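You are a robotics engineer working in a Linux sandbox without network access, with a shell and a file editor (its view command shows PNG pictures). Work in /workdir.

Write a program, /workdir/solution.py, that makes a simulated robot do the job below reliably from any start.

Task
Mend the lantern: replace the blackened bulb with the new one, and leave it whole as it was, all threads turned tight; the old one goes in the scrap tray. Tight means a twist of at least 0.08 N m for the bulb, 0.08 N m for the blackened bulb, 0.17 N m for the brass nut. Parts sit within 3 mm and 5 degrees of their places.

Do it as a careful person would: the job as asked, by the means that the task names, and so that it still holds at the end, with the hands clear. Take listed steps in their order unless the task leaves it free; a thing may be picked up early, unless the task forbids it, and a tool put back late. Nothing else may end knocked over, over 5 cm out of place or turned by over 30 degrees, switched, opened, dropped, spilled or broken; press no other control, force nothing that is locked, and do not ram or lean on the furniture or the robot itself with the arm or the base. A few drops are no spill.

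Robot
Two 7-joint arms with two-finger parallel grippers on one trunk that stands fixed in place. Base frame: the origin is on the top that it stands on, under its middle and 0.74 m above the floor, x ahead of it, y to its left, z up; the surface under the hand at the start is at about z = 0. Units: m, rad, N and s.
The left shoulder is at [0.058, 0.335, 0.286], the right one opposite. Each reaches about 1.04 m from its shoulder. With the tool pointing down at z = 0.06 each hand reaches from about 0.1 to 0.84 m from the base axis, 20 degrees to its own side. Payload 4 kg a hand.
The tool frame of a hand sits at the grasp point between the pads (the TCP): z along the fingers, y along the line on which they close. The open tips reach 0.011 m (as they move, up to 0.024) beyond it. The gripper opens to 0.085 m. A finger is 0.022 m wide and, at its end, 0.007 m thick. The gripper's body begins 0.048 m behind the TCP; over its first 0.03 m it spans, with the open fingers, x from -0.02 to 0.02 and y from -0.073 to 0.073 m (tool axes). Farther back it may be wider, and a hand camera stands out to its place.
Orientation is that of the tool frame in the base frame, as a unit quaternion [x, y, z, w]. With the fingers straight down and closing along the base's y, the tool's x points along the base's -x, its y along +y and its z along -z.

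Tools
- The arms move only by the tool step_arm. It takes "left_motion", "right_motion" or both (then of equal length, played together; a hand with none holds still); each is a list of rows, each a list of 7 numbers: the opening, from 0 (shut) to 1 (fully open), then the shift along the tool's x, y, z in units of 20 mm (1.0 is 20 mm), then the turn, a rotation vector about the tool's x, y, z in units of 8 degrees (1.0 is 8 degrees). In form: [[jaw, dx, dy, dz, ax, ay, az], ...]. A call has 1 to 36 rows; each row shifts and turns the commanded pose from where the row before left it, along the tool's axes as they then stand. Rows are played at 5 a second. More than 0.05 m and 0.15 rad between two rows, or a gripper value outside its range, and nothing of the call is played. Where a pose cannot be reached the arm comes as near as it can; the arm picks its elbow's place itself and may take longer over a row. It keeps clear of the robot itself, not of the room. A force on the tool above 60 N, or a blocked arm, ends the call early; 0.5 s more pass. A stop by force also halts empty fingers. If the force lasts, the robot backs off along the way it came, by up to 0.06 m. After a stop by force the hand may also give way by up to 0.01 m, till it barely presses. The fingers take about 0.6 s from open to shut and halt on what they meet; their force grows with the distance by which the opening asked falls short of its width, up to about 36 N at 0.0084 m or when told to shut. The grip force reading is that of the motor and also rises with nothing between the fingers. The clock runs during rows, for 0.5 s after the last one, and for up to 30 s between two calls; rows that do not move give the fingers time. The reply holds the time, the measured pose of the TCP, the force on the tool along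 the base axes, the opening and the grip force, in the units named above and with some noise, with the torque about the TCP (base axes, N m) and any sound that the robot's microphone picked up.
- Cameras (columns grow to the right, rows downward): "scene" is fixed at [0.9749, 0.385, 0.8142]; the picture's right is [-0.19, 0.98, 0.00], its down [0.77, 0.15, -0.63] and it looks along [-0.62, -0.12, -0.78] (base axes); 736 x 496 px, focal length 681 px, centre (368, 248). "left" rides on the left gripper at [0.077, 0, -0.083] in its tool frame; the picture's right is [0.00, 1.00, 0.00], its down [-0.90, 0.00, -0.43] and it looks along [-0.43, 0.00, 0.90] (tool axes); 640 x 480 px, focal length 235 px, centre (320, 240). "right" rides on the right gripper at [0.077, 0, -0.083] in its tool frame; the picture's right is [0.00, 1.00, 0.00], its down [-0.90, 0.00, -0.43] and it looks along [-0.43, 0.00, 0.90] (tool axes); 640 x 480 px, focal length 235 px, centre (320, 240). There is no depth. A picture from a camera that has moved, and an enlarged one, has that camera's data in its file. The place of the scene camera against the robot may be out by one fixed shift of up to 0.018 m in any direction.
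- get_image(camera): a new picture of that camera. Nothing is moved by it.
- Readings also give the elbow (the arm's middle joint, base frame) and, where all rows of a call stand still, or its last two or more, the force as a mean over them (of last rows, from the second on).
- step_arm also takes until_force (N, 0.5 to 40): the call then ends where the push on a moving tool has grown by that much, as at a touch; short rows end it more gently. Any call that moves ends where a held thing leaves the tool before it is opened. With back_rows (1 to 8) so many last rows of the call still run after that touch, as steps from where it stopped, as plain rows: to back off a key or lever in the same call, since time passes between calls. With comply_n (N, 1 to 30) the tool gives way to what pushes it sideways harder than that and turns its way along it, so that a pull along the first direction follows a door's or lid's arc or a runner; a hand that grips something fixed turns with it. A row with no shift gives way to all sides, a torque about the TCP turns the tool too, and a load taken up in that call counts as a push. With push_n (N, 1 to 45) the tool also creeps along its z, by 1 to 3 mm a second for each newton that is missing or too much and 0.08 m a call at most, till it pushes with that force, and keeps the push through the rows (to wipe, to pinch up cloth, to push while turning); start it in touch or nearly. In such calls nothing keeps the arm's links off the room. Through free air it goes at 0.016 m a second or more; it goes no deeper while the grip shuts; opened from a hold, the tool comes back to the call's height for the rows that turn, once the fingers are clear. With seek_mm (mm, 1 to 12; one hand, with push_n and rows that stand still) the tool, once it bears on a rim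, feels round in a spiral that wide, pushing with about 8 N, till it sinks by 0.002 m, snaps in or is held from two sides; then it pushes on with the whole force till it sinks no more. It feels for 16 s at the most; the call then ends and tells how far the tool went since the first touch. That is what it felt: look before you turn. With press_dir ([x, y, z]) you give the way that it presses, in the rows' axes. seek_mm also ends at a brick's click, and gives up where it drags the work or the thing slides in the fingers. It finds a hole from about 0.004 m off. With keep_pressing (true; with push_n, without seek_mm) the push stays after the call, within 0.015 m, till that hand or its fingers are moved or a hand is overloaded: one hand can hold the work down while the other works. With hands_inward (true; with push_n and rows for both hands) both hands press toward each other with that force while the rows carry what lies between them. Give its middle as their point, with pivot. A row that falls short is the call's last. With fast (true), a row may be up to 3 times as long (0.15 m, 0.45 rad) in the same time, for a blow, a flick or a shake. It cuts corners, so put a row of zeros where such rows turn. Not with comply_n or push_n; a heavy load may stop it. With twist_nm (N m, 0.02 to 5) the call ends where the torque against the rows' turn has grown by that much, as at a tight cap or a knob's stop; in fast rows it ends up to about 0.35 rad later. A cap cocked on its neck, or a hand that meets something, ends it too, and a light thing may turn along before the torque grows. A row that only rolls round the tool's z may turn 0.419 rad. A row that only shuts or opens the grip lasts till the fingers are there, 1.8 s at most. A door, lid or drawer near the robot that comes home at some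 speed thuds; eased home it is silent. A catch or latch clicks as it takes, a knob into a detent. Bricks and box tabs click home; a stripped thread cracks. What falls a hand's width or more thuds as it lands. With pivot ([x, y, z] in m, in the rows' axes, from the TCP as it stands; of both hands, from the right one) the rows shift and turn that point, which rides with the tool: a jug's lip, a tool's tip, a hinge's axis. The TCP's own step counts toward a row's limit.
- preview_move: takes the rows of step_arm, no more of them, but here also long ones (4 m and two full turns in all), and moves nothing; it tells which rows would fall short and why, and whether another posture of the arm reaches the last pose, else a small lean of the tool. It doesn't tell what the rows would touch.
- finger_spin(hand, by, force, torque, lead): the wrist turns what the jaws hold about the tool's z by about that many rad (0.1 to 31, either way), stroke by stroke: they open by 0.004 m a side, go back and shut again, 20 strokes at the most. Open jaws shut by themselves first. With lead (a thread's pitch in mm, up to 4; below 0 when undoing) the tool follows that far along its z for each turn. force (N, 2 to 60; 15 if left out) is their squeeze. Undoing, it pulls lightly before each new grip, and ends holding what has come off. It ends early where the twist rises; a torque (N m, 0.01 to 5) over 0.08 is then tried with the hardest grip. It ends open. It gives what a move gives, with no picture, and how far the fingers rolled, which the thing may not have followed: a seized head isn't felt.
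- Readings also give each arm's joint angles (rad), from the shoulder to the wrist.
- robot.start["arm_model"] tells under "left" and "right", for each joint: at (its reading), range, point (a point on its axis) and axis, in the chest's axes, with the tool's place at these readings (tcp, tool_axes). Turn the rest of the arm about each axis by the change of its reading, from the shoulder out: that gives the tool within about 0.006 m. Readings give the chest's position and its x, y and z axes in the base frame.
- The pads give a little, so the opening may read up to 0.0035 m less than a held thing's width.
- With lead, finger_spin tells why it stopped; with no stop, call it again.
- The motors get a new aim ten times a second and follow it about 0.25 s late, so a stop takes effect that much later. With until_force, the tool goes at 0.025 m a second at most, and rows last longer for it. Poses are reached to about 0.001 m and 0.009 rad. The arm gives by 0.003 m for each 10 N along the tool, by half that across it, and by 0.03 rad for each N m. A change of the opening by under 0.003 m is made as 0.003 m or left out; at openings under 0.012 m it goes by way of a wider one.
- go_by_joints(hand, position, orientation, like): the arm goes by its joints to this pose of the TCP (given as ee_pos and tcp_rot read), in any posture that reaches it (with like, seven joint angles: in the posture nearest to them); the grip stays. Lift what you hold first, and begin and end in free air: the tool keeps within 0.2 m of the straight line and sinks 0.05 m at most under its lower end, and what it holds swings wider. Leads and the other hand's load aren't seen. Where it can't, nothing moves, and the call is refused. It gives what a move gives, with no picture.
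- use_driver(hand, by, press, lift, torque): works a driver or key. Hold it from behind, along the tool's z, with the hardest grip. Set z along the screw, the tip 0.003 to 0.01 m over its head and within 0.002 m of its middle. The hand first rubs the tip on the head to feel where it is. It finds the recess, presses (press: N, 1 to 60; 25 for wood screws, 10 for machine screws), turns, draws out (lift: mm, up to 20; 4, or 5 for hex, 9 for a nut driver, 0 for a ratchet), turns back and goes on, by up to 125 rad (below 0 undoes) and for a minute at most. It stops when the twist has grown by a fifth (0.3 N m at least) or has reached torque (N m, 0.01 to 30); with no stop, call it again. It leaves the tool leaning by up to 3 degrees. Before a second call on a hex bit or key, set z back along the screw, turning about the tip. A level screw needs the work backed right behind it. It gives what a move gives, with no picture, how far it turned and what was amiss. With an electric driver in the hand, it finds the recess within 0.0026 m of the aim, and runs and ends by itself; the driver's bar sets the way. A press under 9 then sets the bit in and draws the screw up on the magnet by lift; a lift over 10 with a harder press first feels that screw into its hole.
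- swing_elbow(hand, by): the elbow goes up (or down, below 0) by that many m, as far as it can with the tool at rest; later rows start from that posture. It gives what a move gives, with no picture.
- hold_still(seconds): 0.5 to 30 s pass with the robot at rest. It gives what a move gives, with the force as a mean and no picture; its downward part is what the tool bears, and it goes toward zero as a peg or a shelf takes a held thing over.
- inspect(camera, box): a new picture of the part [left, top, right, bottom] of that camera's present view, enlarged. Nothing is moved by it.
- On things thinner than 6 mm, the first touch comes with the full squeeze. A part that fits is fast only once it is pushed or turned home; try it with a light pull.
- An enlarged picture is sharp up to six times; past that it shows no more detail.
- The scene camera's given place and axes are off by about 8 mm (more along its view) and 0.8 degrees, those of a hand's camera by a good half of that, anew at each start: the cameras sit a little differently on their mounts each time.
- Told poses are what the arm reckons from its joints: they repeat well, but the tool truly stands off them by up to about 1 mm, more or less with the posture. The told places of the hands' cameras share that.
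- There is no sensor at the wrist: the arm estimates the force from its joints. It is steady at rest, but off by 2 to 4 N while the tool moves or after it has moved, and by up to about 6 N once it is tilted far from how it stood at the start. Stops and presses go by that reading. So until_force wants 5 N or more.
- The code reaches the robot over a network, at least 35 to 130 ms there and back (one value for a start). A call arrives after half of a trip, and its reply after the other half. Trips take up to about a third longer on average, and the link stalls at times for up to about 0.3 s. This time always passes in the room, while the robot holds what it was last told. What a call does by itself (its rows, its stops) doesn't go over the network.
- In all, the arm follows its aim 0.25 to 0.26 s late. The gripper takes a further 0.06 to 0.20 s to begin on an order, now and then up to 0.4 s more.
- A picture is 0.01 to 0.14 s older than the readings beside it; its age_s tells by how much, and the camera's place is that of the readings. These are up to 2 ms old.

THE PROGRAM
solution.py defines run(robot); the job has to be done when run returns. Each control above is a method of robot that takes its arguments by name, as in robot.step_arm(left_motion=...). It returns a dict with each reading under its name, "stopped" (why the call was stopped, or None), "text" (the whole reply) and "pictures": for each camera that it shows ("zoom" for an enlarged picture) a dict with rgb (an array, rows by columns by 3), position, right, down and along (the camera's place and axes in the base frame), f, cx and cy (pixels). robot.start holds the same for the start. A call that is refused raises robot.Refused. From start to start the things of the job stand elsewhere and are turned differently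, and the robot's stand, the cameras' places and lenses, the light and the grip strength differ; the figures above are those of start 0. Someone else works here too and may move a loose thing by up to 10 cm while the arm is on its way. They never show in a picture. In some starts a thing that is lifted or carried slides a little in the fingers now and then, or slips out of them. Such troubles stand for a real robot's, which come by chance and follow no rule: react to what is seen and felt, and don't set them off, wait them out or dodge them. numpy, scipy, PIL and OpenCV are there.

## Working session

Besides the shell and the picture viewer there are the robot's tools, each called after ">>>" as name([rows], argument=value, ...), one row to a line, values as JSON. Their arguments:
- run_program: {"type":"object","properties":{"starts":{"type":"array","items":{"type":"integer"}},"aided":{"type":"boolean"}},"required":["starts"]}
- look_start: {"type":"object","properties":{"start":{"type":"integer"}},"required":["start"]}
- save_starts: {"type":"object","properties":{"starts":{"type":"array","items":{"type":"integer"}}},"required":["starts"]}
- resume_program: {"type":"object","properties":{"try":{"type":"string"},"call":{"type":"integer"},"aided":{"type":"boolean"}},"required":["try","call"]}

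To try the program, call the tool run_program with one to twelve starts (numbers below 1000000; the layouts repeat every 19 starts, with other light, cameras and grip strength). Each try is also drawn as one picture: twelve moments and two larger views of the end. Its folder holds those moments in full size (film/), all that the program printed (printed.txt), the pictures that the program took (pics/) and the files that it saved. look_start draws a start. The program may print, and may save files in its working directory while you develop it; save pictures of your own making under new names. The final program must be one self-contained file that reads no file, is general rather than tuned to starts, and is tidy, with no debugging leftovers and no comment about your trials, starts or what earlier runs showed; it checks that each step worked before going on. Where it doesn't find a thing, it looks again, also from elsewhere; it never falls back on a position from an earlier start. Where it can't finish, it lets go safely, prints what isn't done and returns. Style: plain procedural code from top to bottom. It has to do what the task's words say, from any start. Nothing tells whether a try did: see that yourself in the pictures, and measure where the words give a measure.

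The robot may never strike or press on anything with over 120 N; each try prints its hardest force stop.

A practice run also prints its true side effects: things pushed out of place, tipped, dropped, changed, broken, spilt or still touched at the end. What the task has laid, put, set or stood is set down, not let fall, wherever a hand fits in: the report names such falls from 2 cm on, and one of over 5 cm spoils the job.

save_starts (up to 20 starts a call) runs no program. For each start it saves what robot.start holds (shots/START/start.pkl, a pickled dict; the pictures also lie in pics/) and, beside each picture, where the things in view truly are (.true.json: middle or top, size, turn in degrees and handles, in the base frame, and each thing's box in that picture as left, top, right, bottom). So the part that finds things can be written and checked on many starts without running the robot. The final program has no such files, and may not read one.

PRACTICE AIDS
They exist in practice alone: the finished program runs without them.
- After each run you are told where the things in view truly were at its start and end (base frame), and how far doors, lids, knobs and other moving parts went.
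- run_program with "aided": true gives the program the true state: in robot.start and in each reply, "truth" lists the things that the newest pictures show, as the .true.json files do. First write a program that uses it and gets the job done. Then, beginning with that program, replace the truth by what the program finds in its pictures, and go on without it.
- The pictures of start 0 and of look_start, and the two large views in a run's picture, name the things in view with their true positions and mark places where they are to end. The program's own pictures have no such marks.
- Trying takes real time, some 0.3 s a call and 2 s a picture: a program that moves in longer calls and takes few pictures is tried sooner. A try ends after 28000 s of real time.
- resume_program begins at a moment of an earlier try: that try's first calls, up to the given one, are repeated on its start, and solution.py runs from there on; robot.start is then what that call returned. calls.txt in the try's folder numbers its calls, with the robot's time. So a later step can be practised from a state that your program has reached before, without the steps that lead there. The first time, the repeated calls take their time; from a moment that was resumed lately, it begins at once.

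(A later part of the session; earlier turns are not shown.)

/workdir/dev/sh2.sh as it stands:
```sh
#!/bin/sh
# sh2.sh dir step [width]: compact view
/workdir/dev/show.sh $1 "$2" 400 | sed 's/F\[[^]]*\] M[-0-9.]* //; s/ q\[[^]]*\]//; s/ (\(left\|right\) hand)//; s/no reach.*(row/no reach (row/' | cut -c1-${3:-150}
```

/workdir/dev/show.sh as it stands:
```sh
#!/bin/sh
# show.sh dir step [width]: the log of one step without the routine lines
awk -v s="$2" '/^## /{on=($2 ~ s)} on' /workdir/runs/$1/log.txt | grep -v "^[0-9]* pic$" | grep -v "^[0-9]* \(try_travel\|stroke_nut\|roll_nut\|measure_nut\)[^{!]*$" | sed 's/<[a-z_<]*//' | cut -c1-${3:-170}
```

```bash
cd /workdir && dev/sh2.sh 032_start98 "put_back_nut" 220 | tail -150 | head -150
```

```text
## put_back_nut at call 462 t996
463 set_opening r t998 246.0 -389.2 244.7 y-135 l1 w31.6/0 e-1
  = see_nut ([ 0.2539 -0.4633  0.0721], [ 0.2539 -0.4635  0.0717], 0.01249)
  = find [ 0.2539 -0.4633  0.0721]
468 close_in r t1002 256.6 -467.4 110.4 y-64 l15 w31.6/0 e3
469 close_in r t1004 255.7 -468.0 86.2 y-64 l15 w31.6/0 e2
470 set_opening r t1005 255.7 -468.0 86.1 y-64 l15 w24.8/39 e2 {nut1 [ 254 -463   64] y-110 t0 hand[-0.7  0.6 22.7]}
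471 carry_nut r t1008 293.5 -441.1 100.9 y-87 l15 w24.8/39 e-0 {nut1 [ 294 -436   79] y-133 t0 hand[-0.7  0.8 22.5]}
472 pic {nut1 [ 293 -436   79] y-133 t0 hand[-0.7 -0.2 22.5]}
  = see_nut ([ 0.2927 -0.4361  0.087 ], [ 0.2927 -0.4362  0.0868], 0.01247)
473 lower_into r t1009 294.4 -440.9 100.8 y-87 l15 w24.8/39 e-0 {nut1 [ 294 -435   79] y-133 t0 hand[ 0.1 -0.1 22.6]}
474 land r t1010 294.3 -440.9 100.8 y-87 l15 w24.8/39 e-0
475 land r t1011 294.9 -441.6 102.0 y-87 l15 w24.8/39 e-0 {nut1 [ 295 -436   80] y-133 t0 hand[-0.2  0.4 22.7]}
476 land r t1011 293.9 -441.6 100.6 y-87 l15 w24.8/39 e-0 {nut1 [ 294 -436   79] y-133 t0 hand[-0.3  0.4 22.3]}
477 land r t1012 294.7 -440.7 101.9 y-87 l15 w24.8/38 e-1 {nut1 [ 295 -435   80] y-133 t1 hand[-0.2  0.5 22.6]}
478 feel_down r t1014 294.2 -441.2 95.0 y-87 l15 w24.4/39 e-1 !row 5: force {nut1 [ 294 -436   73] y-131 t0 hand[-0.7 -0.  22.6]}
479 set_opening r t1015 294.2 -441.2 95.0 y-87 l15 w32.4/0 e-1
481 stroke_nut r t1027 296.3 -440.8 94.8 y-62 l15 w32.0/0 e-2 {nut1 [ 294 -436   73] y134 t0 hand[-0.5  0.2 22.4]}
483 stroke_nut r t1039 296.0 -440.5 94.9 y-62 l15 w31.6/0 e-3 {nut1 [ 294 -436   72] y37 t0 hand[-1.1  0.4 23.4]}
485 stroke_nut r t1050 296.1 -440.6 94.1 y-62 l15 w31.6/0 e-2 {nut1 [ 294 -436   72] y-63 t0 hand[-0.9  0.2 22.7]}
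  = see_nut ([ 0.2937 -0.4362  0.0802], [ 0.2937 -0.4358  0.0812], 0.01234)
  = measure_nut 0.00524
489 stroke_nut r t1063 295.4 -440.1 93.8 y-62 l15 w32.0/0 e-3 {nut1 [ 294 -436   72] y-157 t0 hand[-1.4  0.6 22.2]}
491 stroke_nut r t1073 296.2 -440.7 93.1 y-62 l15 w31.6/0 e-2 {nut1 [ 294 -436   72] y106 t0 hand[-0.5  0.3 21.7]}
493 stroke_nut r t1084 296.0 -440.9 94.1 y-62 l15 w31.6/0 e-2 {nut1 [ 294 -436   71] y7 t0 hand[-0.9  0.5 23.7]}
  = see_nut ([ 0.2932 -0.4365  0.0793], [ 0.2932 -0.436   0.0802], 0.01233)
  = measure_nut 0.00425
498 roll_nut r t1095 297.9 -449.6 92.5 y-71 l15 w27.6/0 e-2 {nut1 [ 294 -436   71] y110 t0 hand[ 8.1  0.9 24.4]}
500 roll_nut r t1102 298.8 -449.9 92.3 y-70 l15 w27.6/0 e-2 {nut1 [ 294 -436   70] y-125 t0 hand[ 8.4  0.2 25.4]}
502 roll_nut r t1110 297.8 -449.5 92.4 y-70 l15 w27.6/0 e-2 {nut1 [ 294 -436   69] y-22 t0 hand[ 7.4  1.  26.2]}
504 roll_nut r t1118 299.0 -448.8 92.1 y-70 l15 w27.6/0 e-2 {nut1 [ 294 -436   69] y72 t0 hand[ 7.4 -0.5 25.8]}
506 roll_nut r t1125 297.5 -449.8 93.1 y-70 l15 w27.6/0 e-2 {nut1 [ 294 -436   68] y-115 t0 hand[ 7.1  1.3 27.9]}
508 roll_nut r t1133 298.1 -449.5 92.7 y-70 l15 w27.6/0 e-2 {nut1 [ 294 -436   67] y-9 t0 hand[ 6.9  0.7 28.5]}
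510 roll_nut r t1136 298.7 -449.5 92.6 y-70 l15 w27.6/0 e-2 {nut1 [ 294 -436   67] y-67 t0 hand[ 7.3  0.1 28.4]}
  = see_nut ([ 0.2935 -0.4362  0.0748], [ 0.2934 -0.4344  0.0793], 0.01194)
  = measure_nut -0.00019
514 tighten_nut r t1139 297.3 -440.1 87.6 y-54 l15 w31.6/0 e-4
515 tighten_nut r t1142 294.3 -441.1 87.6 y-87 l15 w24.8/43 e-1 {nut1 [ 294 -436   67] y-98 t0 hand[-0.4  0.  21.2]}
516 set_opening r t1143 294.3 -441.1 87.5 y-87 l15 w31.6/0 e-1
517 tighten_nut r t1145 296.2 -440.1 88.4 y-55 l15 w31.6/0 e-3
518 tighten_nut r t1147 294.5 -440.8 88.8 y-87 l15 w24.0/41 e-1 {nut1 [ 294 -436   67] y-125 t0 hand[-0.8 -0.3 22.3]}
519 set_opening r t1149 294.2 -440.8 88.7 y-87 l15 w32.0/0 e-1
520 tighten_nut r t1150 296.3 -440.6 88.6 y-55 l15 w32.0/0 e-4
521 tighten_nut r t1152 296.3 -440.4 88.7 y-64 l15 w24.0/40 e-3 !row 4: the torque grew by the amount asked {nut1 [ 294 -436   67] y-134 t0 hand[-0.8 -0.3 22.2]}
522 tighten_nut r t1153 294.1 -440.6 88.4 y-86 l15 w24.8/42 e-2 {nut1 [ 294 -436   67] y-147 t0 hand[-1.1 -0.  21.9]}
523 set_opening r t1155 294.5 -441.3 88.3 y-86 l15 w31.6/0 e-2
524 tighten_nut r t1156 296.1 -440.4 89.2 y-55 l15 w31.6/0 e-4
525 tighten_nut r t1157 296.8 -440.1 89.1 y-56 l15 w24.8/44 e-4 !row 3: the torque grew by the amount asked
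526 tighten_nut r t1159 294.5 -440.8 88.7 y-86 l15 w24.8/44 e-3 {nut1 [ 294 -436   67] y-149 t0 hand[-1.  -0.2 22.2]}
527 set_opening r t1160 294.5 -440.8 88.7 y-87 l15 w32.4/0 e-3
528 tighten_nut r t1162 296.1 -440.1 89.1 y-55 l15 w32.4/0 e-4
529 tighten_nut r t1163 296.9 -439.9 89.2 y-55 l15 w24.8/41 e-4 !row 3: the torque grew by the amount asked
530 tighten_nut r t1164 294.3 -440.6 89.0 y-86 l15 w24.4/39 e-3
531 set_opening r t1166 294.2 -440.6 89.0 y-86 l15 w32.4/0 e-3
532 tighten_nut r t1167 296.5 -440.5 89.0 y-55 l15 w32.4/0 e-4
533 tighten_nut r t1169 296.7 -440.1 88.9 y-56 l15 w24.8/41 e-4 !row 3: the torque grew by the amount asked
534 tighten_nut r t1170 294.3 -441.0 88.4 y-86 l15 w24.4/40 e-3
535 set_opening r t1171 294.2 -441.0 88.4 y-86 l15 w32.4/0 e-3
536 tighten_nut r t1172 296.3 -439.6 88.7 y-55 l15 w32.4/0 e-4
537 tighten_nut r t1174 296.7 -439.4 89.0 y-56 l15 w24.8/41 e-4 !row 3: the torque grew by the amount asked
538 tighten_nut r t1175 294.4 -440.4 88.9 y-86 l15 w24.4/39 e-3 {nut1 [ 294 -436   67] y-150 t0 hand[-1.5 -0.1 22.3]}
539 set_opening r t1177 294.5 -440.4 88.8 y-87 l15 w32.4/0 e-2
540 tighten_nut r t1178 296.5 -440.8 89.4 y-55 l15 w32.4/0 e-5
541 tighten_nut r t1180 297.0 -440.2 89.1 y-55 l15 w24.8/40 e-5 !row 3: the torque grew by the amount asked
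542 tighten_nut r t1181 294.1 -440.8 88.8 y-86 l15 w24.4/40 e-3
543 set_opening r t1182 294.9 -441.3 88.9 y-87 l15 w32.4/0 e-3
  = see_nut ([ 0.2935 -0.4363  0.0746], [ 0.2935 -0.4361  0.075 ], 0.01241)
  = measure_nut -0.00037
546 do_up_nut r t1184 293.4 -441.0 128.6 y-87 l15 w32.4/0 e-2
## put_back_nut at call 546 t1184
550 set_opening l t1192 283.7 101.6 379.9 y134 l0 w32.4/0 e1
  = see_nut ([ 0.2386 -0.3154  0.0718], [ 0.2387 -0.3156  0.0725], 0.01227)
  = find [ 0.2386 -0.3154  0.0718]
555 close_in l t1198 236.3 -310.2 110.5 y117 l15 w32.4/0 e-1
556 close_in l t1200 236.4 -311.7 85.4 y117 l15 w32.4/0 e-1
557 set_opening l t1201 236.4 -310.8 85.8 y117 l15 w24.4/38 e-2 {nut0 [ 239 -316   65] y74 t0 hand[ 0.2  0.1 21.6]}
558 carry_nut l t1204 201.1 -337.6 100.7 y93 l15 w24.4/38 e6 {nut0 [ 202 -343   80] y50 t0 hand[-0.1 -0.6 21.4]}
  = see_nut ([ 0.2023 -0.3424  0.0877], [ 0.2023 -0.3422  0.0871], 0.01239)
560 lower_into l t1205 200.2 -336.3 99.0 y93 l15 w24.4/38 e6 {nut0 [ 201 -342   78] y50 t0 hand[ 0.1 -0.5 21.8]}
561 land l t1205 200.3 -336.5 100.8 y93 l15 w24.4/38 e6 {nut0 [ 201 -342   80] y50 t0 hand[-0.1 -0.4 21.5]}
562 land l t1206 199.2 -337.3 100.8 y93 l15 w24.4/38 e6 {nut0 [ 200 -343   80] y50 t0 hand[ 0.2 -0.5 21.6]}
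563 land l t1208 199.3 -337.3 100.0 y93 l15 w24.4/38 e6 {nut0 [ 200 -343   79] y50 t0 hand[ 0.  -0.5 21.8]}
564 land l t1209 201.4 -336.2 99.7 y93 l15 w24.4/38 e6 {nut0 [ 202 -342   79] y50 t0 hand[ 0.3 -0.3 21.5]}
565 feel_down l t1211 202.1 -336.6 95.7 y93 l15 w24.4/38 e6 !row 6: force {nut0 [ 203 -342   75] y50 t0 hand[-0.1 -0.6 21.4]}
566 land l t1212 201.9 -336.7 102.1 y93 l15 w24.4/38 e6 {nut0 [ 202 -342   82] y50 t0 hand[-0.1  0.2 20.8]}
567 land l t1213 200.1 -337.5 101.9 y93 l15 w24.4/38 e6 {nut0 [ 201 -343   81] y50 t0 hand[-0.  -0.6 21.6]}
568 feel_down l t1215 200.6 -337.2 93.8 y93 l15 w24.0/37 e6 !row 7: force {nut0 [ 201 -342   73] y54 t0 hand[-0.8 -0.1 21.3]}
569 set_opening l t1216 200.7 -337.2 93.7 y93 l15 w32.0/0 e6
571 stroke_nut l t1228 198.3 -337.3 94.0 y118 l15 w32.4/0 e-3 {nut0 [ 201 -342   73] y-44 t0 hand[-0.3 -0.2 21.7]}
573 stroke_nut l t1240 198.9 -337.8 95.8 y118 l15 w31.6/0 e-3 {nut0 [ 201 -342   72] y-138 t0 hand[-1.6  0.  24.2]}
575 stroke_nut l t1251 198.9 -337.2 94.4 y118 l15 w32.0/0 e-3 {nut0 [ 201 -342   72] y127 t0 hand[-0.7  0.5 23. ]}
  = see_nut ([ 0.2019 -0.3422  0.0805], [ 0.202  -0.3425  0.0812], 0.01226)
  = measure_nut 0.00549
579 stroke_nut l t1265 199.4 -337.7 93.7 y118 l15 w32.4/0 e-3 {nut0 [ 201 -342   72] y30 t0 hand[-1.2  0.5 22.1]}
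581 stroke_nut l t1276 198.7 -336.7 93.7 y118 l15 w31.6/0 e-3 {nut0 [ 201 -342   72] y-68 t0 hand[-0.1  0.4 22.5]}
583 stroke_nut l t1288 199.1 -338.1 94.0 y118 l15 w32.4/0 e-3 {nut0 [ 201 -342   71] y-162 t0 hand[-1.8  0.3 23.3]}
  = see_nut ([ 0.2019 -0.3419  0.0794], [ 0.2019 -0.3423  0.0805], 0.01222)
  = measure_nut 0.00441
588 roll_nut l t1299 197.1 -328.9 92.2 y110 l15 w28.1/0 e0 {nut0 [ 201 -342   71] y-17 t0 hand[ 7.6  0.9 24. ]}
590 roll_nut l t1307 196.8 -328.4 92.7 y109 l15 w28.4/0 e-0 {nut0 [ 201 -342   70] y142 t0 hand[ 7.8  0.6 25.6]}
592 roll_nut l t1314 195.9 -328.5 92.5 y110 l15 w28.1/0 e0 {nut0 [ 201 -342   70] y-68 t0 hand[ 8.1 -0.2 25.5]}
594 roll_nut l t1322 197.4 -328.3 93.2 y110 l15 w28.1/0 e-0 {nut0 [ 201 -342   69] y113 t0 hand[ 7.4  1.2 27. ]}
596 roll_nut l t1330 196.1 -328.2 92.3 y109 l15 w28.1/0 e0 {nut0 [ 201 -342   69] y-111 t0 hand[ 8.2 -0.1 26.3]}
598 roll_nut l t1337 197.2 -329.0 93.0 y110 l15 w28.4/0 e1 {nut0 [ 201 -342   68] y46 t0 hand[ 6.6  0.8 27.6]}
600 roll_nut l t1341 196.9 -328.3 92.6 y110 l15 w28.1/0 e-1 {nut0 [ 201 -342   68] y-44 t0 hand[ 7.4  0.7 27.5]}
  = see_nut ([ 0.2017 -0.3417  0.076 ], [ 0.2018 -0.343   0.0794], 0.01200)
  = measure_nut 0.00097
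605 roll_nut l t1346 197.1 -328.4 89.6 y110 l15 w28.1/0 e-0 {nut0 [ 201 -342   68] y-45 t0 hand[ 8.   0.9 24.5]}
606 roll_nut l t1353 197.9 -327.7 89.0 y110 l15 w28.4/0 e0 {nut0 [ 201 -342   67] y-179 t0 hand[ 8.2  1.9 25. ]}
608 roll_nut l t1358 195.8 -329.1 90.0 y109 l15 w28.1/0 e0 {nut0 [ 201 -342   67] y60 t0 hand[ 7.5 -0.7 25.8]}
  = see_nut ([ 0.2016 -0.3418  0.0753], [ 0.2016 -0.342   0.076 ], 0.01226)
  = measure_nut 0.00029
612 tighten_nut l t1362 199.8 -337.5 88.7 y125 l15 w32.0/0 e-7
613 tighten_nut l t1365 199.0 -337.7 88.1 y112 l15 w24.4/39 e-1 !row 5: the torque grew by the amount asked {nut0 [ 201 -342   67] y46 t0 hand[-1.  -0.3 21.6]}
614 tighten_nut l t1366 200.5 -337.3 87.9 y94 l15 w24.4/41 e5 {nut0 [ 201 -342   67] y29 t0 hand[-0.9 -0.3 21.4]}
615 set_opening l t1367 200.6 -337.3 87.8 y93 l15 w32.4/0 e6
616 tighten_nut l t1368 198.7 -337.8 89.0 y125 l15 w32.4/0 e-6
617 tighten_nut l t1370 198.1 -338.7 89.3 y124 l15 w24.8/41 e-5 !row 3: the torque grew by the amount asked
618 tighten_nut l t1371 200.4 -337.9 89.3 y94 l15 w24.4/38 e6 {nut0 [ 201 -342   67] y26 t0 hand[-1.9 -0.4 22.6]}
619 set_opening l t1372 200.5 -337.8 89.2 y93 l15 w32.0/0 e6
620 tighten_nut l t1373 199.1 -337.3 89.1 y125 l15 w32.0/0 e-5
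621 tighten_nut l t1375 197.7 -338.2 89.5 y125 l15 w24.8/40 e-5 !row 3: the torque grew by the amount asked
622 tighten_nut l t1376 200.2 -337.7 89.2 y94 l15 w24.0/38 e6
623 set_opening l t1377 200.2 -337.7 89.1 y93 l15 w32.0/0 e7
624 tighten_nut l t1378 198.7 -337.0 89.2 y125 l15 w32.0/0 e-5
625 tighten_nut l t1380 197.5 -337.9 89.1 y125 l15 w24.4/41 e-5 !row 3: the torque grew by the amount asked {nut0 [ 201 -342   67] y25 t0 hand[-0.5 -0.6 22.7]}
626 tighten_nut l t1381 200.2 -337.1 89.0 y94 l15 w24.0/39 e7
627 set_opening l t1383 200.2 -337.1 88.9 y93 l15 w32.0/0 e7
628 tighten_nut l t1384 197.5 -337.8 89.4 y125 l15 w32.0/0 e-5
629 tighten_nut l t1386 197.9 -338.1 89.1 y123 l15 w24.8/42 e-4 !row 4: the torque grew by the amount asked
630 tighten_nut l t1387 200.2 -337.5 89.1 y94 l15 w24.0/40 e7 {nut0 [ 201 -342   67] y24 t0 hand[-1.4 -0.5 22.5]}
631 set_opening l t1388 200.3 -337.5 89.1 y93 l15 w32.0/0 e7
632 tighten_nut l t1389 198.6 -336.8 89.0 y125 l15 w32.0/0 e-4
633 tighten_nut l t1391 197.4 -337.5 89.0 y125 l15 w24.4/41 e-4 !row 3: the torque grew by the amount asked
634 tighten_nut l t1392 200.2 -337.0 88.7 y94 l15 w24.0/39 e8
635 set_opening l t1393 200.2 -337.0 88.6 y93 l15 w32.0/0 e8
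  = see_nut ([ 0.201  -0.3421  0.0762], [ 0.2009 -0.3417  0.0753], 0.01242)
  = measure_nut 0.00122
  RAISE put_back_nut Trouble('a nut jams above its seat') ['wrapped', 'put_back_nut', 'do_up_nut']
638 set_opening l t1395 201.0 -336.5 89.1 y93 l15 w44.0/0 e8
```

```bash
cd /workdir && grep -E "^(27[3-9]|28[0-7]) " runs/032_start99/log.txt | cut -c1-330; echo; grep -h "spin_bulb" runs/03[0-2]_start*/log.txt | grep "^[0-9]" | sed -E 's/.* (y-?[0-9]+) l[0-9]+ F.* (e-?[0-9]+) (q\[[^]]*\]) !(.*)/\1 \2 \3 \4/' | sed 's/{.*//' | cut -c1-170 | head -120
```

```text
273 set_opening<let_go<grip_bulb_in_socket r t646 256.0 -380.9 197.1 y43 l59 F[-1  0 -3] M-0.01 w49.7/0 e27
274 keep_elbow_up<mind_posture<travel_to_any r t648 256.1 -381.1 197.2 y43 l59 F[ 1  0 -2] M-0.10 w49.7/0 e12 q[ 0.6  0.7  0.4  2.   0.3  1.5 -2.7] !right hand out of reach, approached as far as the arm can: row 1
276 try_travel<travel_to_any<grip_bulb_in_socket r t648 255.7 -381.1 211.8 y43 l59 F[ 0  0 -2] M-0.24 w49.7/0 e12 q[ 0.6  0.6  0.4  2.   0.3  1.5 -2.7]
277 try_travel<travel_to_any<grip_bulb_in_socket r t652 246.8 -389.3 208.8 y163 l0 F[ 0 -1 -2] M0.08 w49.7/0 e-7 q[ 0.2 -0.2  0.5  2.3  0.1  0.9 -0.1]
278 try_travel<travel_to_any<grip_bulb_in_socket r t653 246.5 -389.3 181.2 y162 l0 F[-1 -1 -2] M0.07 w49.7/0 e-5 q[ 0.2 -0.1  0.5  2.4  0.1  0.8 -0.1]
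279 close_in<grip_bulb_in_socket<spin_bulb r t654 247.6 -388.5 181.1 y163 l0 F[ 0 -2 -2] M0.06 w49.7/0 e-5
280 close_in<grip_bulb_in_socket<spin_bulb r t656 246.4 -388.9 140.6 y162 l0 F[ 0  0 -2] M0.08 w49.7/0 e0
281 set_opening<grip<grip_upright_bulb r t657 246.3 -388.8 140.7 y163 l0 F[-1 -1 -1] M0.09 w32.0/17 e-0
282 spin_bulb<fit_new_bulb r t705 246.8 -389.2 134.1 y90 l1 F[ 0 -1 -3] M0.01 w48.1/0 e0 q[ 0.   0.   0.3  2.5 -0.   0.6 -1.2] !fingers rolled: 10.681|strokes: 5 {bulb [ 247 -389  102] y117 t0 hand[-0.   0.3 32.1]}
283 spin_bulb<fit_new_bulb r t787 245.4 -392.6 133.0 y-121 l1 F[-1 -1 -2] M0.00 w48.1/0 e106 q[ 0.5  1.3  2.3  2.5 -0.8  1.8 -3.1] !fingers rolled: 5.637|strokes: 8 {bulb [ 247 -389   99] y146 t0 hand[ 3.5 -0.3 34. ]}
284 set_opening<let_go<spin_bulb r t788 245.4 -392.5 133.0 y-121 l1 F[-1 -1 -2] M-0.01 w50.8/0 e106
285 no reach straighten<spin_bulb<fit_new_bulb [ 0.2454 -0.3925  0.36  ] y-121 top 0.360 n2 [ 0.5  1.3  2.3  2.5 -0.8  1.8 -3.1] right hand would fall short: row 1, 2 (row 1: the arm would meet the robot's body; short by 0.06 m and 0.0 rad; another posture of the arm reaches the last pose)
286 set_opening<let_go<grip_bulb_in_socket r t789 245.4 -392.6 133.0 y-121 l1 F[-1 -1 -2] M-0.01 w50.8/0 e106
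287 keep_elbow_up<mind_posture<travel_to_any r t790 245.4 -392.6 133.0 y-121 l1 F[-1 -1 -2] M-0.01 w50.8/0 e106 q[ 0.5  1.3  2.3  2.5 -0.8  1.8 -3.1] !right hand out of reach, approached as far as the arm can: row 1

218 close_in<grip_bulb_in_socket<spin_bulb r t498 247.8 -389.1 168.4 y163 l0 F[1 0 0] M-0.05 w49.9/0 e1
219 close_in<grip_bulb_in_socket<spin_bulb r t500 247.2 -389.4 129.3 y162 l0 F[ 0 -2  0] M0.08 w49.9/0 e-4
y54 e-91 q[-1.2  1.2 -2.   2.5  1.   1.5  2.8] fingers rolled: -10.681|strokes: 4 
y64 e-100 q[-1.2  1.2 -2.1  2.5  0.9  1.6  2.8] fingers rolled: -9.599|strokes: 4|stopped: it has come off its thread and is still held 
273 close_in<grip_bulb_in_socket<spin_bulb r t674 247.5 -390.2 181.8 y163 l0 F[ 2  2 -2] M0.05 w49.9/0 e-1
274 close_in<grip_bulb_in_socket<spin_bulb r t676 246.9 -389.2 140.6 y163 l0 F[0 2 0] M0.15 w49.9/0 e-1
y90 e-1 q[-0.2  0.   0.1  2.5 -0.   0.6 -1.2] fingers rolled: 10.681|strokes: 5 
y157 e-1 q[-0.3  0.1  0.1  2.5 -0.1  0.6  0. ] fingers rolled: 8.029|strokes: 6|stopped: the twist at the wrist rose to the torque asked for 
224 close_in<grip_bulb_in_socket<spin_bulb r t518 246.9 -389.4 169.9 y-108 l0 F[-1  0 -1] M0.02 w50.1/0 e-1
225 close_in<grip_bulb_in_socket<spin_bulb r t520 247.5 -389.2 128.4 y-108 l0 F[-1 -1  0] M0.21 w50.1/0 e-2
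y144 e-1 q[-0.2  0.1  0.1  2.5  0.   0.6 -0.4] fingers rolled: -10.681|strokes: 5 
y-36 e-1 q[-0.3  0.  -0.   2.5  0.   0.6  2.8] fingers rolled: -9.425|strokes: 4|stopped: it has come off its thread and is still held 
274 close_in<grip_bulb_in_socket<spin_bulb r t701 246.8 -389.6 180.6 y-108 l0 F[-1 -1 -1] M0.01 w50.4/0 e3
275 close_in<grip_bulb_in_socket<spin_bulb r t703 246.9 -389.3 142.0 y-107 l0 F[-1  0  0] M0.13 w50.4/0 e-3
y-180 e-2 q[-0.4  0.1 -0.1  2.5  0.   0.6  0.3] fingers rolled: 10.681|strokes: 5 
y124 e-1 q[-0.3  0.1  0.   2.5 -0.   0.6 -0.7] fingers rolled: 8.255|strokes: 5|stopped: the twist at the wrist rose to the torque asked for 
225 close_in<grip_bulb_in_socket<spin_bulb r t446 246.9 -389.5 169.1 y163 l0 F[0 0 1] M-0.14 w50.4/0 e2
226 close_in<grip_bulb_in_socket<spin_bulb r t448 247.4 -387.7 128.4 y163 l0 F[1 0 2] M-0.13 w50.4/0 e-6
y55 e-91 q[-1.2  1.2 -2.   2.5  1.   1.5  2.8] fingers rolled: -10.681|strokes: 4 
y65 e-101 q[-1.2  1.2 -2.2  2.5  0.9  1.6  2.8] fingers rolled: -9.599|strokes: 4|stopped: it has come off its thread and is still held 
278 close_in<grip_bulb_in_socket<spin_bulb r t622 246.6 -388.9 180.8 y163 l0 F[0 1 0] M-0.17 w50.4/0 e3
279 close_in<grip_bulb_in_socket<spin_bulb r t624 246.8 -389.0 140.9 y163 l0 F[0 0 1] M0.07 w50.4/0 e-3
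y91 e-1 q[-0.4  0.1 -0.1  2.5  0.   0.6 -1.3] fingers rolled: 10.681|strokes: 5 
y156 e-1 q[-0.3  0.1  0.   2.5  0.   0.6 -0.1] fingers rolled: 7.889|strokes: 5|stopped: the twist at the wrist rose to the torque asked for 
226 close_in<grip_bulb_in_socket<spin_bulb r t476 246.9 -389.1 170.0 y-108 l0 F[ 0 -2  1] M0.22 w49.9/0 e2
227 close_in<grip_bulb_in_socket<spin_bulb r t479 247.1 -389.6 128.4 y-107 l0 F[0 0 1] M0.12 w49.9/0 e-5
y-36 e-60 q[-1.4  0.8 -1.8  2.5  0.9  1.1  1.5] fingers rolled: -10.681|strokes: 5 
y37 e-91 q[-1.2  1.1 -2.1  2.5  0.9  1.5  2.5] fingers rolled: -10.681|strokes: 5|stopped: it has come off its thread and is still held 
280 close_in<grip_bulb_in_socket<spin_bulb r t677 247.3 -389.4 181.6 y-108 l0 F[-1  0  1] M0.13 w50.5/0 e1
281 close_in<grip_bulb_in_socket<spin_bulb r t679 246.5 -388.9 140.7 y-108 l0 F[0 0 2] M0.23 w50.5/0 e-2
y-180 e-1 q[-0.4  0.1 -0.1  2.5  0.   0.6  0.3] fingers rolled: 10.681|strokes: 5 
y122 e-1 q[-0.2  0.1  0.1  2.5  0.   0.6 -0.7] fingers rolled: 8.133|strokes: 5|stopped: the twist at the wrist rose to the torque asked for 
228 close_in<grip_bulb_in_socket<spin_bulb r t475 248.1 -388.7 169.1 y163 l0 F[ 1 -1  2] M-0.01 w49.9/0 e2
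229 close_in<grip_bulb_in_socket<spin_bulb r t477 247.3 -389.3 129.4 y163 l0 F[ 1 -1  1] M0.00 w49.9/0 e-7
y55 e-91 q[-1.2  1.2 -2.   2.5  1.   1.5  2.8] fingers rolled: -10.681|strokes: 4 
y65 e-100 q[-1.2  1.2 -2.1  2.5  0.9  1.6  2.9] fingers rolled: -9.599|strokes: 4|stopped: it has come off its thread and is still held 
278 close_in<grip_bulb_in_socket<spin_bulb r t646 246.4 -389.0 181.1 y162 l0 F[1 0 1] M0.08 w50.4/0 e3
279 close_in<grip_bulb_in_socket<spin_bulb r t648 248.2 -388.6 140.6 y163 l0 F[-1  0  1] M0.12 w50.4/0 e-3
y90 e-1 q[-0.4  0.1 -0.1  2.5  0.   0.6 -1.3] fingers rolled: 10.681|strokes: 5 
y156 e-1 q[-0.3  0.1  0.   2.5  0.   0.6 -0.1] fingers rolled: 7.889|strokes: 5|stopped: the twist at the wrist rose to the torque asked for 
229 close_in<grip_bulb_in_socket<spin_bulb r t489 247.2 -389.4 169.3 y73 l0 F[ 0 -1  2] M0.09 w50.5/0 e-0
230 close_in<grip_bulb_in_socket<spin_bulb r t491 246.8 -388.1 128.9 y73 l0 F[ 0 -2  1] M0.03 w50.5/0 e-2
y-36 e-9 q[-1.3  0.1 -1.   2.5  0.2  0.6  2.6] fingers rolled: -10.681|strokes: 4 
y74 e-101 q[-1.2  1.2 -2.2  2.5  0.9  1.7  3. ] fingers rolled: -8.203|strokes: 4|stopped: it has come off its thread and is still held 
277 close_in<grip_bulb_in_socket<spin_bulb r t643 247.4 -388.6 180.9 y163 l0 F[0 0 1] M0.05 w50.5/0 e-6
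278 close_in<grip_bulb_in_socket<spin_bulb r t645 247.3 -388.7 140.5 y162 l0 F[-1  0  1] M0.21 w50.5/0 e0
y91 e1 q[ 0.1  0.   0.4  2.5 -0.1  0.6 -1.2] fingers rolled: 10.681|strokes: 5 
y157 e0 q[-0.1  0.1  0.2  2.5 -0.1  0.6  0. ] fingers rolled: 8.029|strokes: 6|stopped: the twist at the wrist rose to the torque asked for 
220 close_in<grip_bulb_in_socket<spin_bulb r t469 247.4 -388.2 170.3 y163 l0 F[ 0 -1  0] M-0.06 w49.9/0 e1
221 close_in<grip_bulb_in_socket<spin_bulb r t472 247.1 -388.0 128.6 y163 l0 F[ 0 -1  0] M-0.20 w49.9/0 e-4
y54 e-90 q[-1.2  1.2 -2.   2.5  1.   1.5  2.8] fingers rolled: -10.681|strokes: 4 
y74 e-105 q[-1.1  1.3 -2.2  2.5  0.9  1.7  3. ] fingers rolled: -9.774|strokes: 4|stopped: it has come off its thread and is still held 
271 close_in<grip_bulb_in_socket<spin_bulb r t637 247.5 -389.0 181.2 y163 l0 F[0 0 0] M-0.29 w50.4/0 e3
272 close_in<grip_bulb_in_socket<spin_bulb r t639 247.6 -388.6 141.3 y163 l0 F[0 0 0] M-0.17 w50.4/0 e-3
y90 e-1 q[-0.4  0.1 -0.1  2.5  0.   0.6 -1.2] fingers rolled: 10.681|strokes: 5 
y155 e-1 q[-0.3  0.1  0.   2.5 -0.   0.6 -0.1] fingers rolled: 7.889|strokes: 5|stopped: the twist at the wrist rose to the torque asked for 
219 close_in<grip_bulb_in_socket<spin_bulb r t489 246.9 -389.2 169.0 y163 l0 F[ 2 -1  2] M0.16 w50.1/0 e2
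220 close_in<grip_bulb_in_socket<spin_bulb r t491 247.3 -388.8 129.3 y162 l0 F[ 0 -1  1] M0.15 w50.1/0 e-6
y55 e-90 q[-1.2  1.1 -2.   2.5  1.   1.5  2.8] fingers rolled: -10.681|strokes: 4 
y75 e-104 q[-1.1  1.3 -2.2  2.5  0.9  1.7  3. ] fingers rolled: -9.774|strokes: 4|stopped: it has come off its thread and is still held 
275 close_in<grip_bulb_in_socket<spin_bulb r t666 248.1 -389.3 181.6 y163 l0 F[ 1 -2  3] M0.19 w50.4/0 e3
276 close_in<grip_bulb_in_socket<spin_bulb r t668 246.9 -389.2 141.1 y162 l0 F[ 0 -2  2] M0.26 w50.4/0 e-3
y90 e-1 q[-0.4  0.1 -0.1  2.5  0.   0.6 -1.3] fingers rolled: 10.681|strokes: 5 
y151 e-1 q[-0.3  0.1 -0.   2.5  0.   0.6 -0.2] fingers rolled: 7.871|strokes: 5|stopped: the twist at the wrist rose to the torque asked for 
225 close_in<grip_bulb_in_socket<spin_bulb r t482 247.6 -388.7 169.2 y163 l0 F[ 0 -2  1] M0.24 w50.2/0 e2
226 close_in<grip_bulb_in_socket<spin_bulb r t484 247.8 -389.0 128.7 y163 l0 F[-1 -2  1] M0.29 w50.2/0 e-7
y55 e-92 q[-1.2  1.2 -2.   2.5  1.   1.5  2.8] fingers rolled: -10.681|strokes: 4 
y66 e-100 q[-1.2  1.2 -2.1  2.5  0.9  1.6  2.9] fingers rolled: -9.599|strokes: 4|stopped: it has come off its thread and is still held 
279 close_in<grip_bulb_in_socket<spin_bulb r t666 248.0 -389.4 181.1 y163 l0 F[-2 -1  0] M0.20 w50.5/0 e3
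280 close_in<grip_bulb_in_socket<spin_bulb r t668 246.5 -388.5 140.9 y162 l0 F[-1 -1 -1] M0.22 w50.5/0 e-3
y90 e-1 q[-0.4  0.  -0.1  2.5 -0.   0.6 -1.2] fingers rolled: 10.681|strokes: 5 
y157 e-1 q[-0.3  0.1  0.   2.5 -0.   0.6 -0.1] fingers rolled: 7.889|strokes: 5|stopped: the twist at the wrist rose to the torque asked for 
224 close_in<grip_bulb_in_socket<spin_bulb r t479 247.4 -389.5 169.8 y163 l0 F[1 2 1] M0.03 w50.6/0 e1
225 close_in<grip_bulb_in_socket<spin_bulb r t481 247.2 -387.4 128.2 y163 l0 F[0 2 2] M-0.08 w50.6/0 e-4
y55 e-91 q[-1.2  1.2 -2.   2.5  1.   1.5  2.8] fingers rolled: -10.681|strokes: 4 
y65 e-100 q[-1.2  1.2 -2.1  2.5  0.9  1.6  2.8] fingers rolled: -9.599|strokes: 4|stopped: it has come off its thread and is still held 
279 close_in<grip_bulb_in_socket<spin_bulb r t651 247.7 -388.6 180.9 y163 l0 F[0 0 1] M0.10 w50.6/0 e4
280 close_in<grip_bulb_in_socket<spin_bulb r t653 246.7 -388.2 140.5 y163 l0 F[0 2 0] M0.09 w50.6/0 e-4
y90 e-2 q[-0.4  0.1 -0.1  2.5  0.   0.6 -1.3] fingers rolled: 10.681|strokes: 5 
y156 e-1 q[-0.3  0.1 -0.   2.5  0.   0.6 -0.2] fingers rolled: 7.889|strokes: 5|stopped: the twist at the wrist rose to the torque asked for 
223 close_in<grip_bulb_in_socket<spin_bulb r t489 247.1 -388.9 169.3 y163 l0 F[0 1 1] M0.40 w50.4/0 e2
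224 close_in<grip_bulb_in_socket<spin_bulb r t491 248.5 -389.1 128.5 y163 l0 F[0 1 1] M0.43 w50.0/0 e-6
y55 e-90 q[-1.2  1.1 -2.   2.5  1.   1.5  2.8] fingers rolled: -10.681|strokes: 4 
y65 e-100 q[-1.2  1.2 -2.1  2.5  0.9  1.6  2.8] fingers rolled: -9.599|strokes: 4|stopped: it has come off its thread and is still held 
279 close_in<grip_bulb_in_socket<spin_bulb r t669 247.7 -389.1 181.4 y163 l0 F[0 2 0] M0.20 w50.8/0 e2
280 close_in<grip_bulb_in_socket<spin_bulb r t671 247.7 -388.2 140.2 y163 l0 F[0 0 1] M0.34 w50.8/0 e-3
y91 e-1 q[-0.4  0.  -0.1  2.5  0.   0.6 -1.3] fingers rolled: 10.681|strokes: 5 
y153 e-1 q[-0.3  0.1 -0.   2.5  0.   0.6 -0.2] fingers rolled: 7.889|strokes: 5|stopped: the twist at the wrist rose to the torque asked for 
202 close_in<grip_bulb_in_socket<spin_bulb l t445 388.5 249.5 168.3 y166 l0 F[0 2 1] M-0.04 w50.3/0 e2
203 close_in<grip_bulb_in_socket<spin_bulb l t447 388.8 247.4 129.8 y166 l0 F[ 1 -1 -2] M0.01 w50.3/0 e2
y-121 e-10 q[ 0.6  0.3  0.5  2.1 -0.3  0.7 -1. ] fingers rolled: -10.681|strokes: 5 
y19 e-35 q[ 1.1  0.6  1.3  2.1 -0.7  1.  -2.9] fingers rolled: -8.727|strokes: 4|stopped: it has come off its thread and is still held 
272 close_in<grip_bulb_in_socket<spin_bulb l t645 388.4 248.3 181.5 y166 l0 F[-1 -2  0] M0.02 w50.3/0 e11
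273 close_in<grip_bulb_in_socket<spin_bulb l t647 389.3 248.5 141.1 y166 l0 F[-1  0 -1] M0.00 w50.3/0 e12
y94 e22 q[-0.4  0.5 -0.8  2.1  0.5  0.8  0.8] fingers rolled: 10.681|strokes: 5 
y43 e30 q[-0.5  0.6 -1.   2.1  0.6  0.9  1.5] fingers rolled: 7.959|strokes: 5|stopped: the twist at the wrist rose to the torque asked for 
213 close_in<grip_bulb_in_socket<spin_bulb r t473 247.4 -389.2 168.6 y162 l0 F[0 0 1] M0.14 w50.3/0 e1
214 close_in<grip_bulb_in_socket<spin_bulb r t475 247.2 -388.5 129.1 y163 l0 F[1 0 2] M0.20 w50.3/0 e-5
y55 e-90 q[-1.2  1.2 -2.   2.5  1.   1.5  2.8] fingers rolled: -10.681|strokes: 4 
y65 e-100 q[-1.2  1.2 -2.1  2.5  0.9  1.6  2.9] fingers rolled: -9.599|strokes: 4|stopped: it has come off its thread and is still held 
267 close_in<grip_bulb_in_socket<spin_bulb r t652 246.9 -388.9 180.7 y162 l0 F[0 0 1] M0.10 w50.3/0 e-7
268 close_in<grip_bulb_in_socket<spin_bulb r t654 247.8 -388.7 141.4 y163 l1 F[1 0 1] M0.16 w50.3/0 e1
y90 e1 q[ 0.1  0.   0.5  2.5 -0.   0.6 -1.2] fingers rolled: 10.681|strokes: 5 
y155 e0 q[-0.1  0.1  0.2  2.5  0.   0.6 -0.1] fingers rolled: 7.889|strokes: 5|stopped: the twist at the wrist rose to the torque asked for 
216 close_in<grip_bulb_in_socket<spin_bulb r t463 247.3 -389.4 169.4 y162 l1 F[1 0 3] M-0.11 w50.0/0 e2
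217 close_in<grip_bulb_in_socket<spin_bulb r t465 248.1 -388.7 129.0 y162 l0 F[-1  1  2] M-0.01 w50.0/0 e-5
y54 e-90 q[-1.2  1.1 -2.   2.5  1.   1.5  2.8] fingers rolled: -10.681|strokes: 4 
y74 e-104 q[-1.1  1.3 -2.2  2.5  0.9  1.7  3. ] fingers rolled: -9.774|strokes: 4|stopped: it has come off its thread and is still held 
270 close_in<grip_bulb_in_socket<spin_bulb r t636 247.8 -389.4 181.0 y163 l0 F[2 0 1] M0.01 w50.4/0 e3
271 close_in<grip_bulb_in_socket<spin_bulb r t638 247.7 -389.3 140.6 y163 l0 F[1 2 3] M0.01 w50.4/0 e-3
y91 e-1 q[-0.4  0.  -0.1  2.5 -0.   0.6 -1.2] fingers rolled: 10.681|strokes: 5 
y153 e-1 q[-0.3  0.   0.   2.5 -0.   0.5 -0.1] fingers rolled: 7.871|strokes: 5|stopped: the twist at the wrist rose to the torque asked for 
225 close_in<grip_bulb_in_socket<spin_bulb r t502 246.3 -389.7 169.2 y162 l0 F[ 1 -1  0] M0.15 w49.9/0 e1
226 close_in<grip_bulb_in_socket<spin_bulb r t504 246.5 -388.9 128.5 y162 l0 F[0 0 1] M0.17 w49.9/0 e-4
y55 e-90 q[-1.2  1.2 -2.   2.5  1.   1.5  2.8] fingers rolled: -10.681|strokes: 4 
y65 e-99 q[-1.2  1.2 -2.1  2.5  0.9  1.6  2.9] fingers rolled: -9.599|strokes: 4|stopped: it has come off its thread and is still held 
279 close_in<grip_bulb_in_socket<spin_bulb r t686 246.8 -389.5 181.0 y162 l0 F[ 0 -1  0] M0.18 w49.9/0 e2
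280 close_in<grip_bulb_in_socket<spin_bulb r t688 246.7 -389.2 141.1 y163 l0 F[1 0 2] M0.19 w49.9/0 e-3
y90 e-1 q[-0.4  0.1 -0.1  2.5  0.   0.6 -1.3] fingers rolled: 10.681|strokes: 5 
y153 e-1 q[-0.3  0.1  0.   2.5  0.   0.6 -0.2] fingers rolled: 7.889|strokes: 5|stopped: the twist at the wrist rose to the torque asked for 
```

```bash
cd /workdir && ls runs/032_start89 runs/032_start89/film | head -40; ls runs/032_start89/pics | tail -5
```

```text
runs/032_start89:
calls.txt
film
film.png
log.txt
pics
printed.txt
solution.py
state_000_prepare.pkl
state_035_take_off_nut.pkl
state_124_take_off_nut.pkl
state_190_take_off_cage.pkl
state_210_take_off_cage.pkl
state_226_take_off_cage.pkl
state_242_take_off_cage.pkl
state_258_take_off_cage.pkl
state_274_take_off_cage.pkl
state_290_take_off_cage.pkl
state_306_take_off_cage.pkl

runs/032_start89/film:
00_0s.png
01_22s.png
02_51s.png
03_89s.png
04_118s.png
05_153s.png
06_194s.png
07_251s.png
08_331s.png
09_421s.png
10_525s.png
11_616s.png
196_zoom.png
217_zoom.json
217_zoom.png
226_zoom.json
226_zoom.png
```

View /workdir/runs/032_start89/film.png

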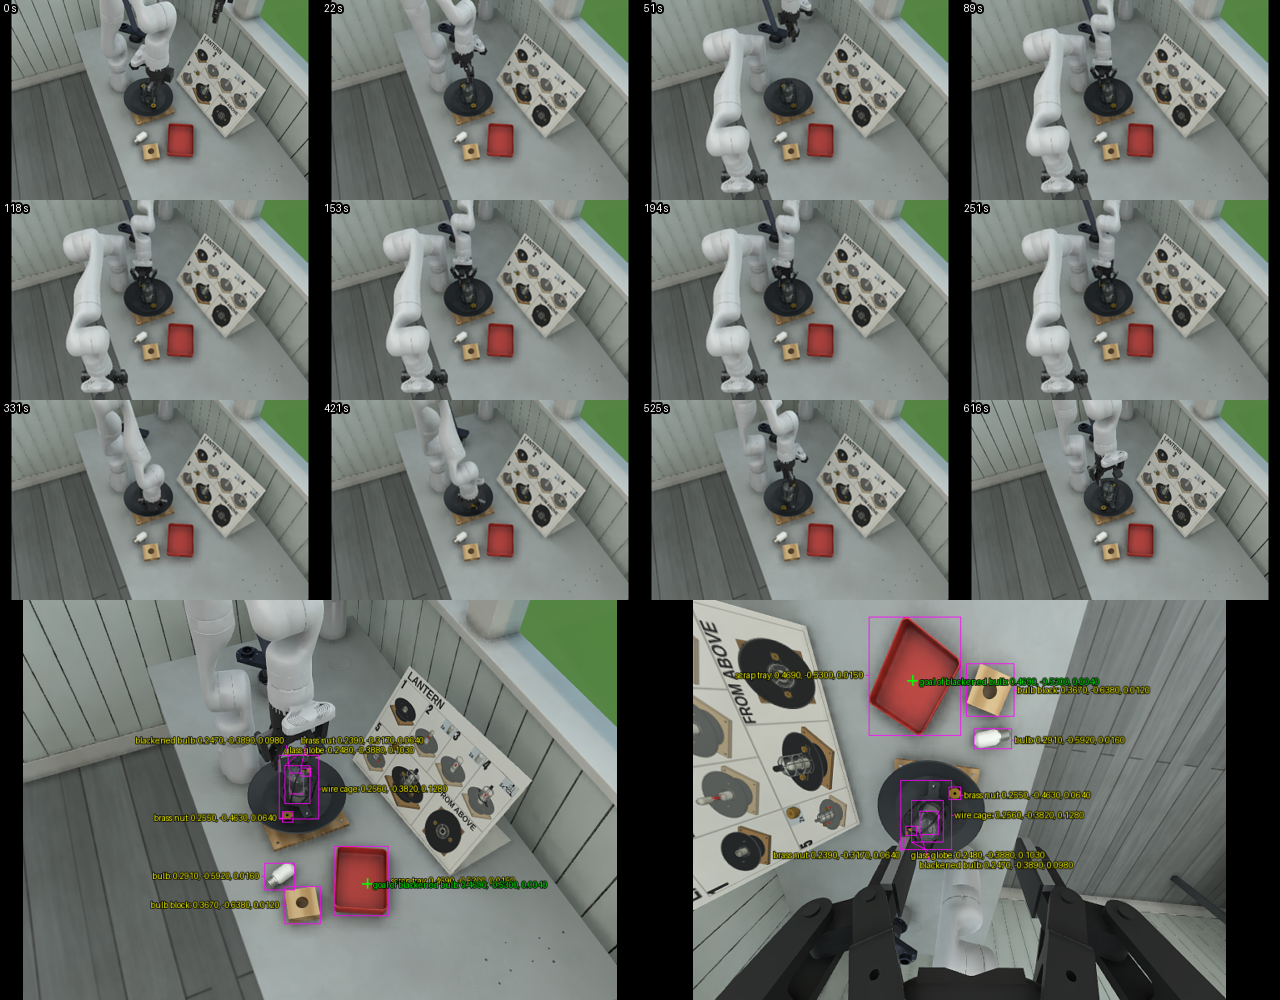

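```bash
cd /workdir && ls runs/032_start90/pics | grep png | tr '\n' ' '; echo; cat dev/mont.py; dev/sh2.sh 032_start90 "put_back_cage" 200 | head -40
```

```text
000_left.png 000_right.png 000_scene.png 005_scene.png 011_right.png 012_zoom.png 015_zoom.png 019_zoom.png 022_zoom.png 026_zoom.png 029_zoom.png 032_right.png 036_right.png 039_right.png 045_zoom.png 049_zoom.png 052_zoom.png 056_zoom.png 059_zoom.png 065_zoom.png 068_zoom.png 073_zoom.png 092_zoom.png 105_zoom.png 112_zoom.png 137_zoom.png 146_zoom.png 155_zoom.png 158_zoom.png 164_zoom.png 182_zoom.png 191_zoom.png 210_zoom.png 219_zoom.png 272_right.png 281_right.png 285_zoom.png 289_zoom.png 293_zoom.png 326_zoom.png 330_zoom.png 334_zoom.png 354_zoom.png 360_zoom.png 369_zoom.png 386_zoom.png 392_zoom.png 404_zoom.png 413_zoom.png 432_zoom.png 459_zoom.png 468_zoom.png 473_zoom.png 489_zoom.png 498_zoom.png 516_zoom.png 543_zoom.png 
import sys
from PIL import Image, ImageDraw
out,cols,w=sys.argv[1],int(sys.argv[2]),int(sys.argv[3]); fs=sys.argv[4:]
ims=[]
for f in fs:
    im=Image.open(f).convert('RGB'); im=im.resize((w,int(im.height*w/im.width)),Image.LANCZOS); ImageDraw.Draw(im).text((3,3),'/'.join(f.split('/')[-3:]).replace('/pics/',' ')[-40:],fill=(255,255,0)); ims.append(im)
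h=max(i.height for i in ims)
M=Image.new('RGB',(cols*w,h*((len(ims)+cols-1)//cols)))
for i,im in enumerate(ims): M.paste(im,(i%cols*w,i//cols*h))
M.save(out)
## put_back_cage at call 307 t801
312 set_opening r t804 174.6 -366.4 239.6 y163 l0 w50.0/0 e-4
  = sight_cage [ 0.4703 -0.7123  0.0015]
  = find [ 0.4703 -0.7123  0.0015]
321 close_in r t814 469.9 -712.4 166.8 y137 l0 w50.0/0 e9
322 close_in r t816 470.1 -712.6 137.0 y137 l0 w50.0/0 e9
323 set_opening r t817 470.1 -712.6 137.0 y137 l0 w22.0/29 e9
324 put_back_cage r t819 470.5 -712.4 157.1 y137 l0 w22.0/30 e9 {cage [ 470 -713   84] y-134 t0 hand[ 0.4  0.5 73.1]}
  = cage_in_hand ([ 0.0013 -0.0003  0.1345], 0.00342)
327 try_travel r t820 470.4 -712.6 172.9 y137 l0 w22.0/30 e9 {cage [ 470 -713  100] y-134 t0 hand[ 0.3  0.3 72.9]}
328 try_travel r t824 246.2 -390.1 322.4 y-134 l0 w22.0/30 e-0 {cage [ 246 -390  250] y-45 t0 hand[ 0.3 -0.2 72.4]}
329 try_travel r t825 247.7 -389.8 316.3 y-134 l0 w22.0/29 e-0 {cage [ 248 -389  244] y-45 t0 hand[ 1.2 -0.2 72.3]}
330 lower_into r t830 248.1 -389.7 215.2 y-134 l0 w22.0/30 e-1 {cage [ 249 -389  143] y-45 t1 hand[ 1.   0.1 72.2]}
331 land r t830 248.2 -389.7 215.5 y-134 l0 w22.0/30 e-1
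332 land r t831 248.1 -389.6 214.9 y-134 l0 w22.0/30 e-1 {cage [ 248 -389  143] y-45 t0 hand[ 0.8 -0.3 71.9]}
333 land r t832 248.0 -389.7 214.8 y-134 l0 w22.0/30 e-1
334 land r t833 247.1 -390.2 214.6 y-134 l0 w22.0/30 e-1 {cage [ 247 -390  142] y-45 t0 hand[ 0.5 -0.  72.6]}
335 feel_down r t836 247.3 -389.7 192.5 y-134 l0 w22.0/30 e-1 !row 14: force {cage [ 247 -389  120] y-45 t0 hand[ 0.6 -0.7 72.5]}
336 set_opening r t837 247.3 -389.7 192.4 y-134 l0 w49.6/0 e-1
337 leave r t838 246.6 -389.3 242.7 y-134 l0 w49.6/0 e-1
```

```bash
cd /workdir && python3 dev/mont.py /tmp/m.png 2 640 runs/032_start90/pics/354_zoom.png runs/032_start90/pics/360_zoom.png runs/032_start90/pics/369_zoom.png runs/032_start90/pics/015_zoom.png
```

```text
(no output)
```

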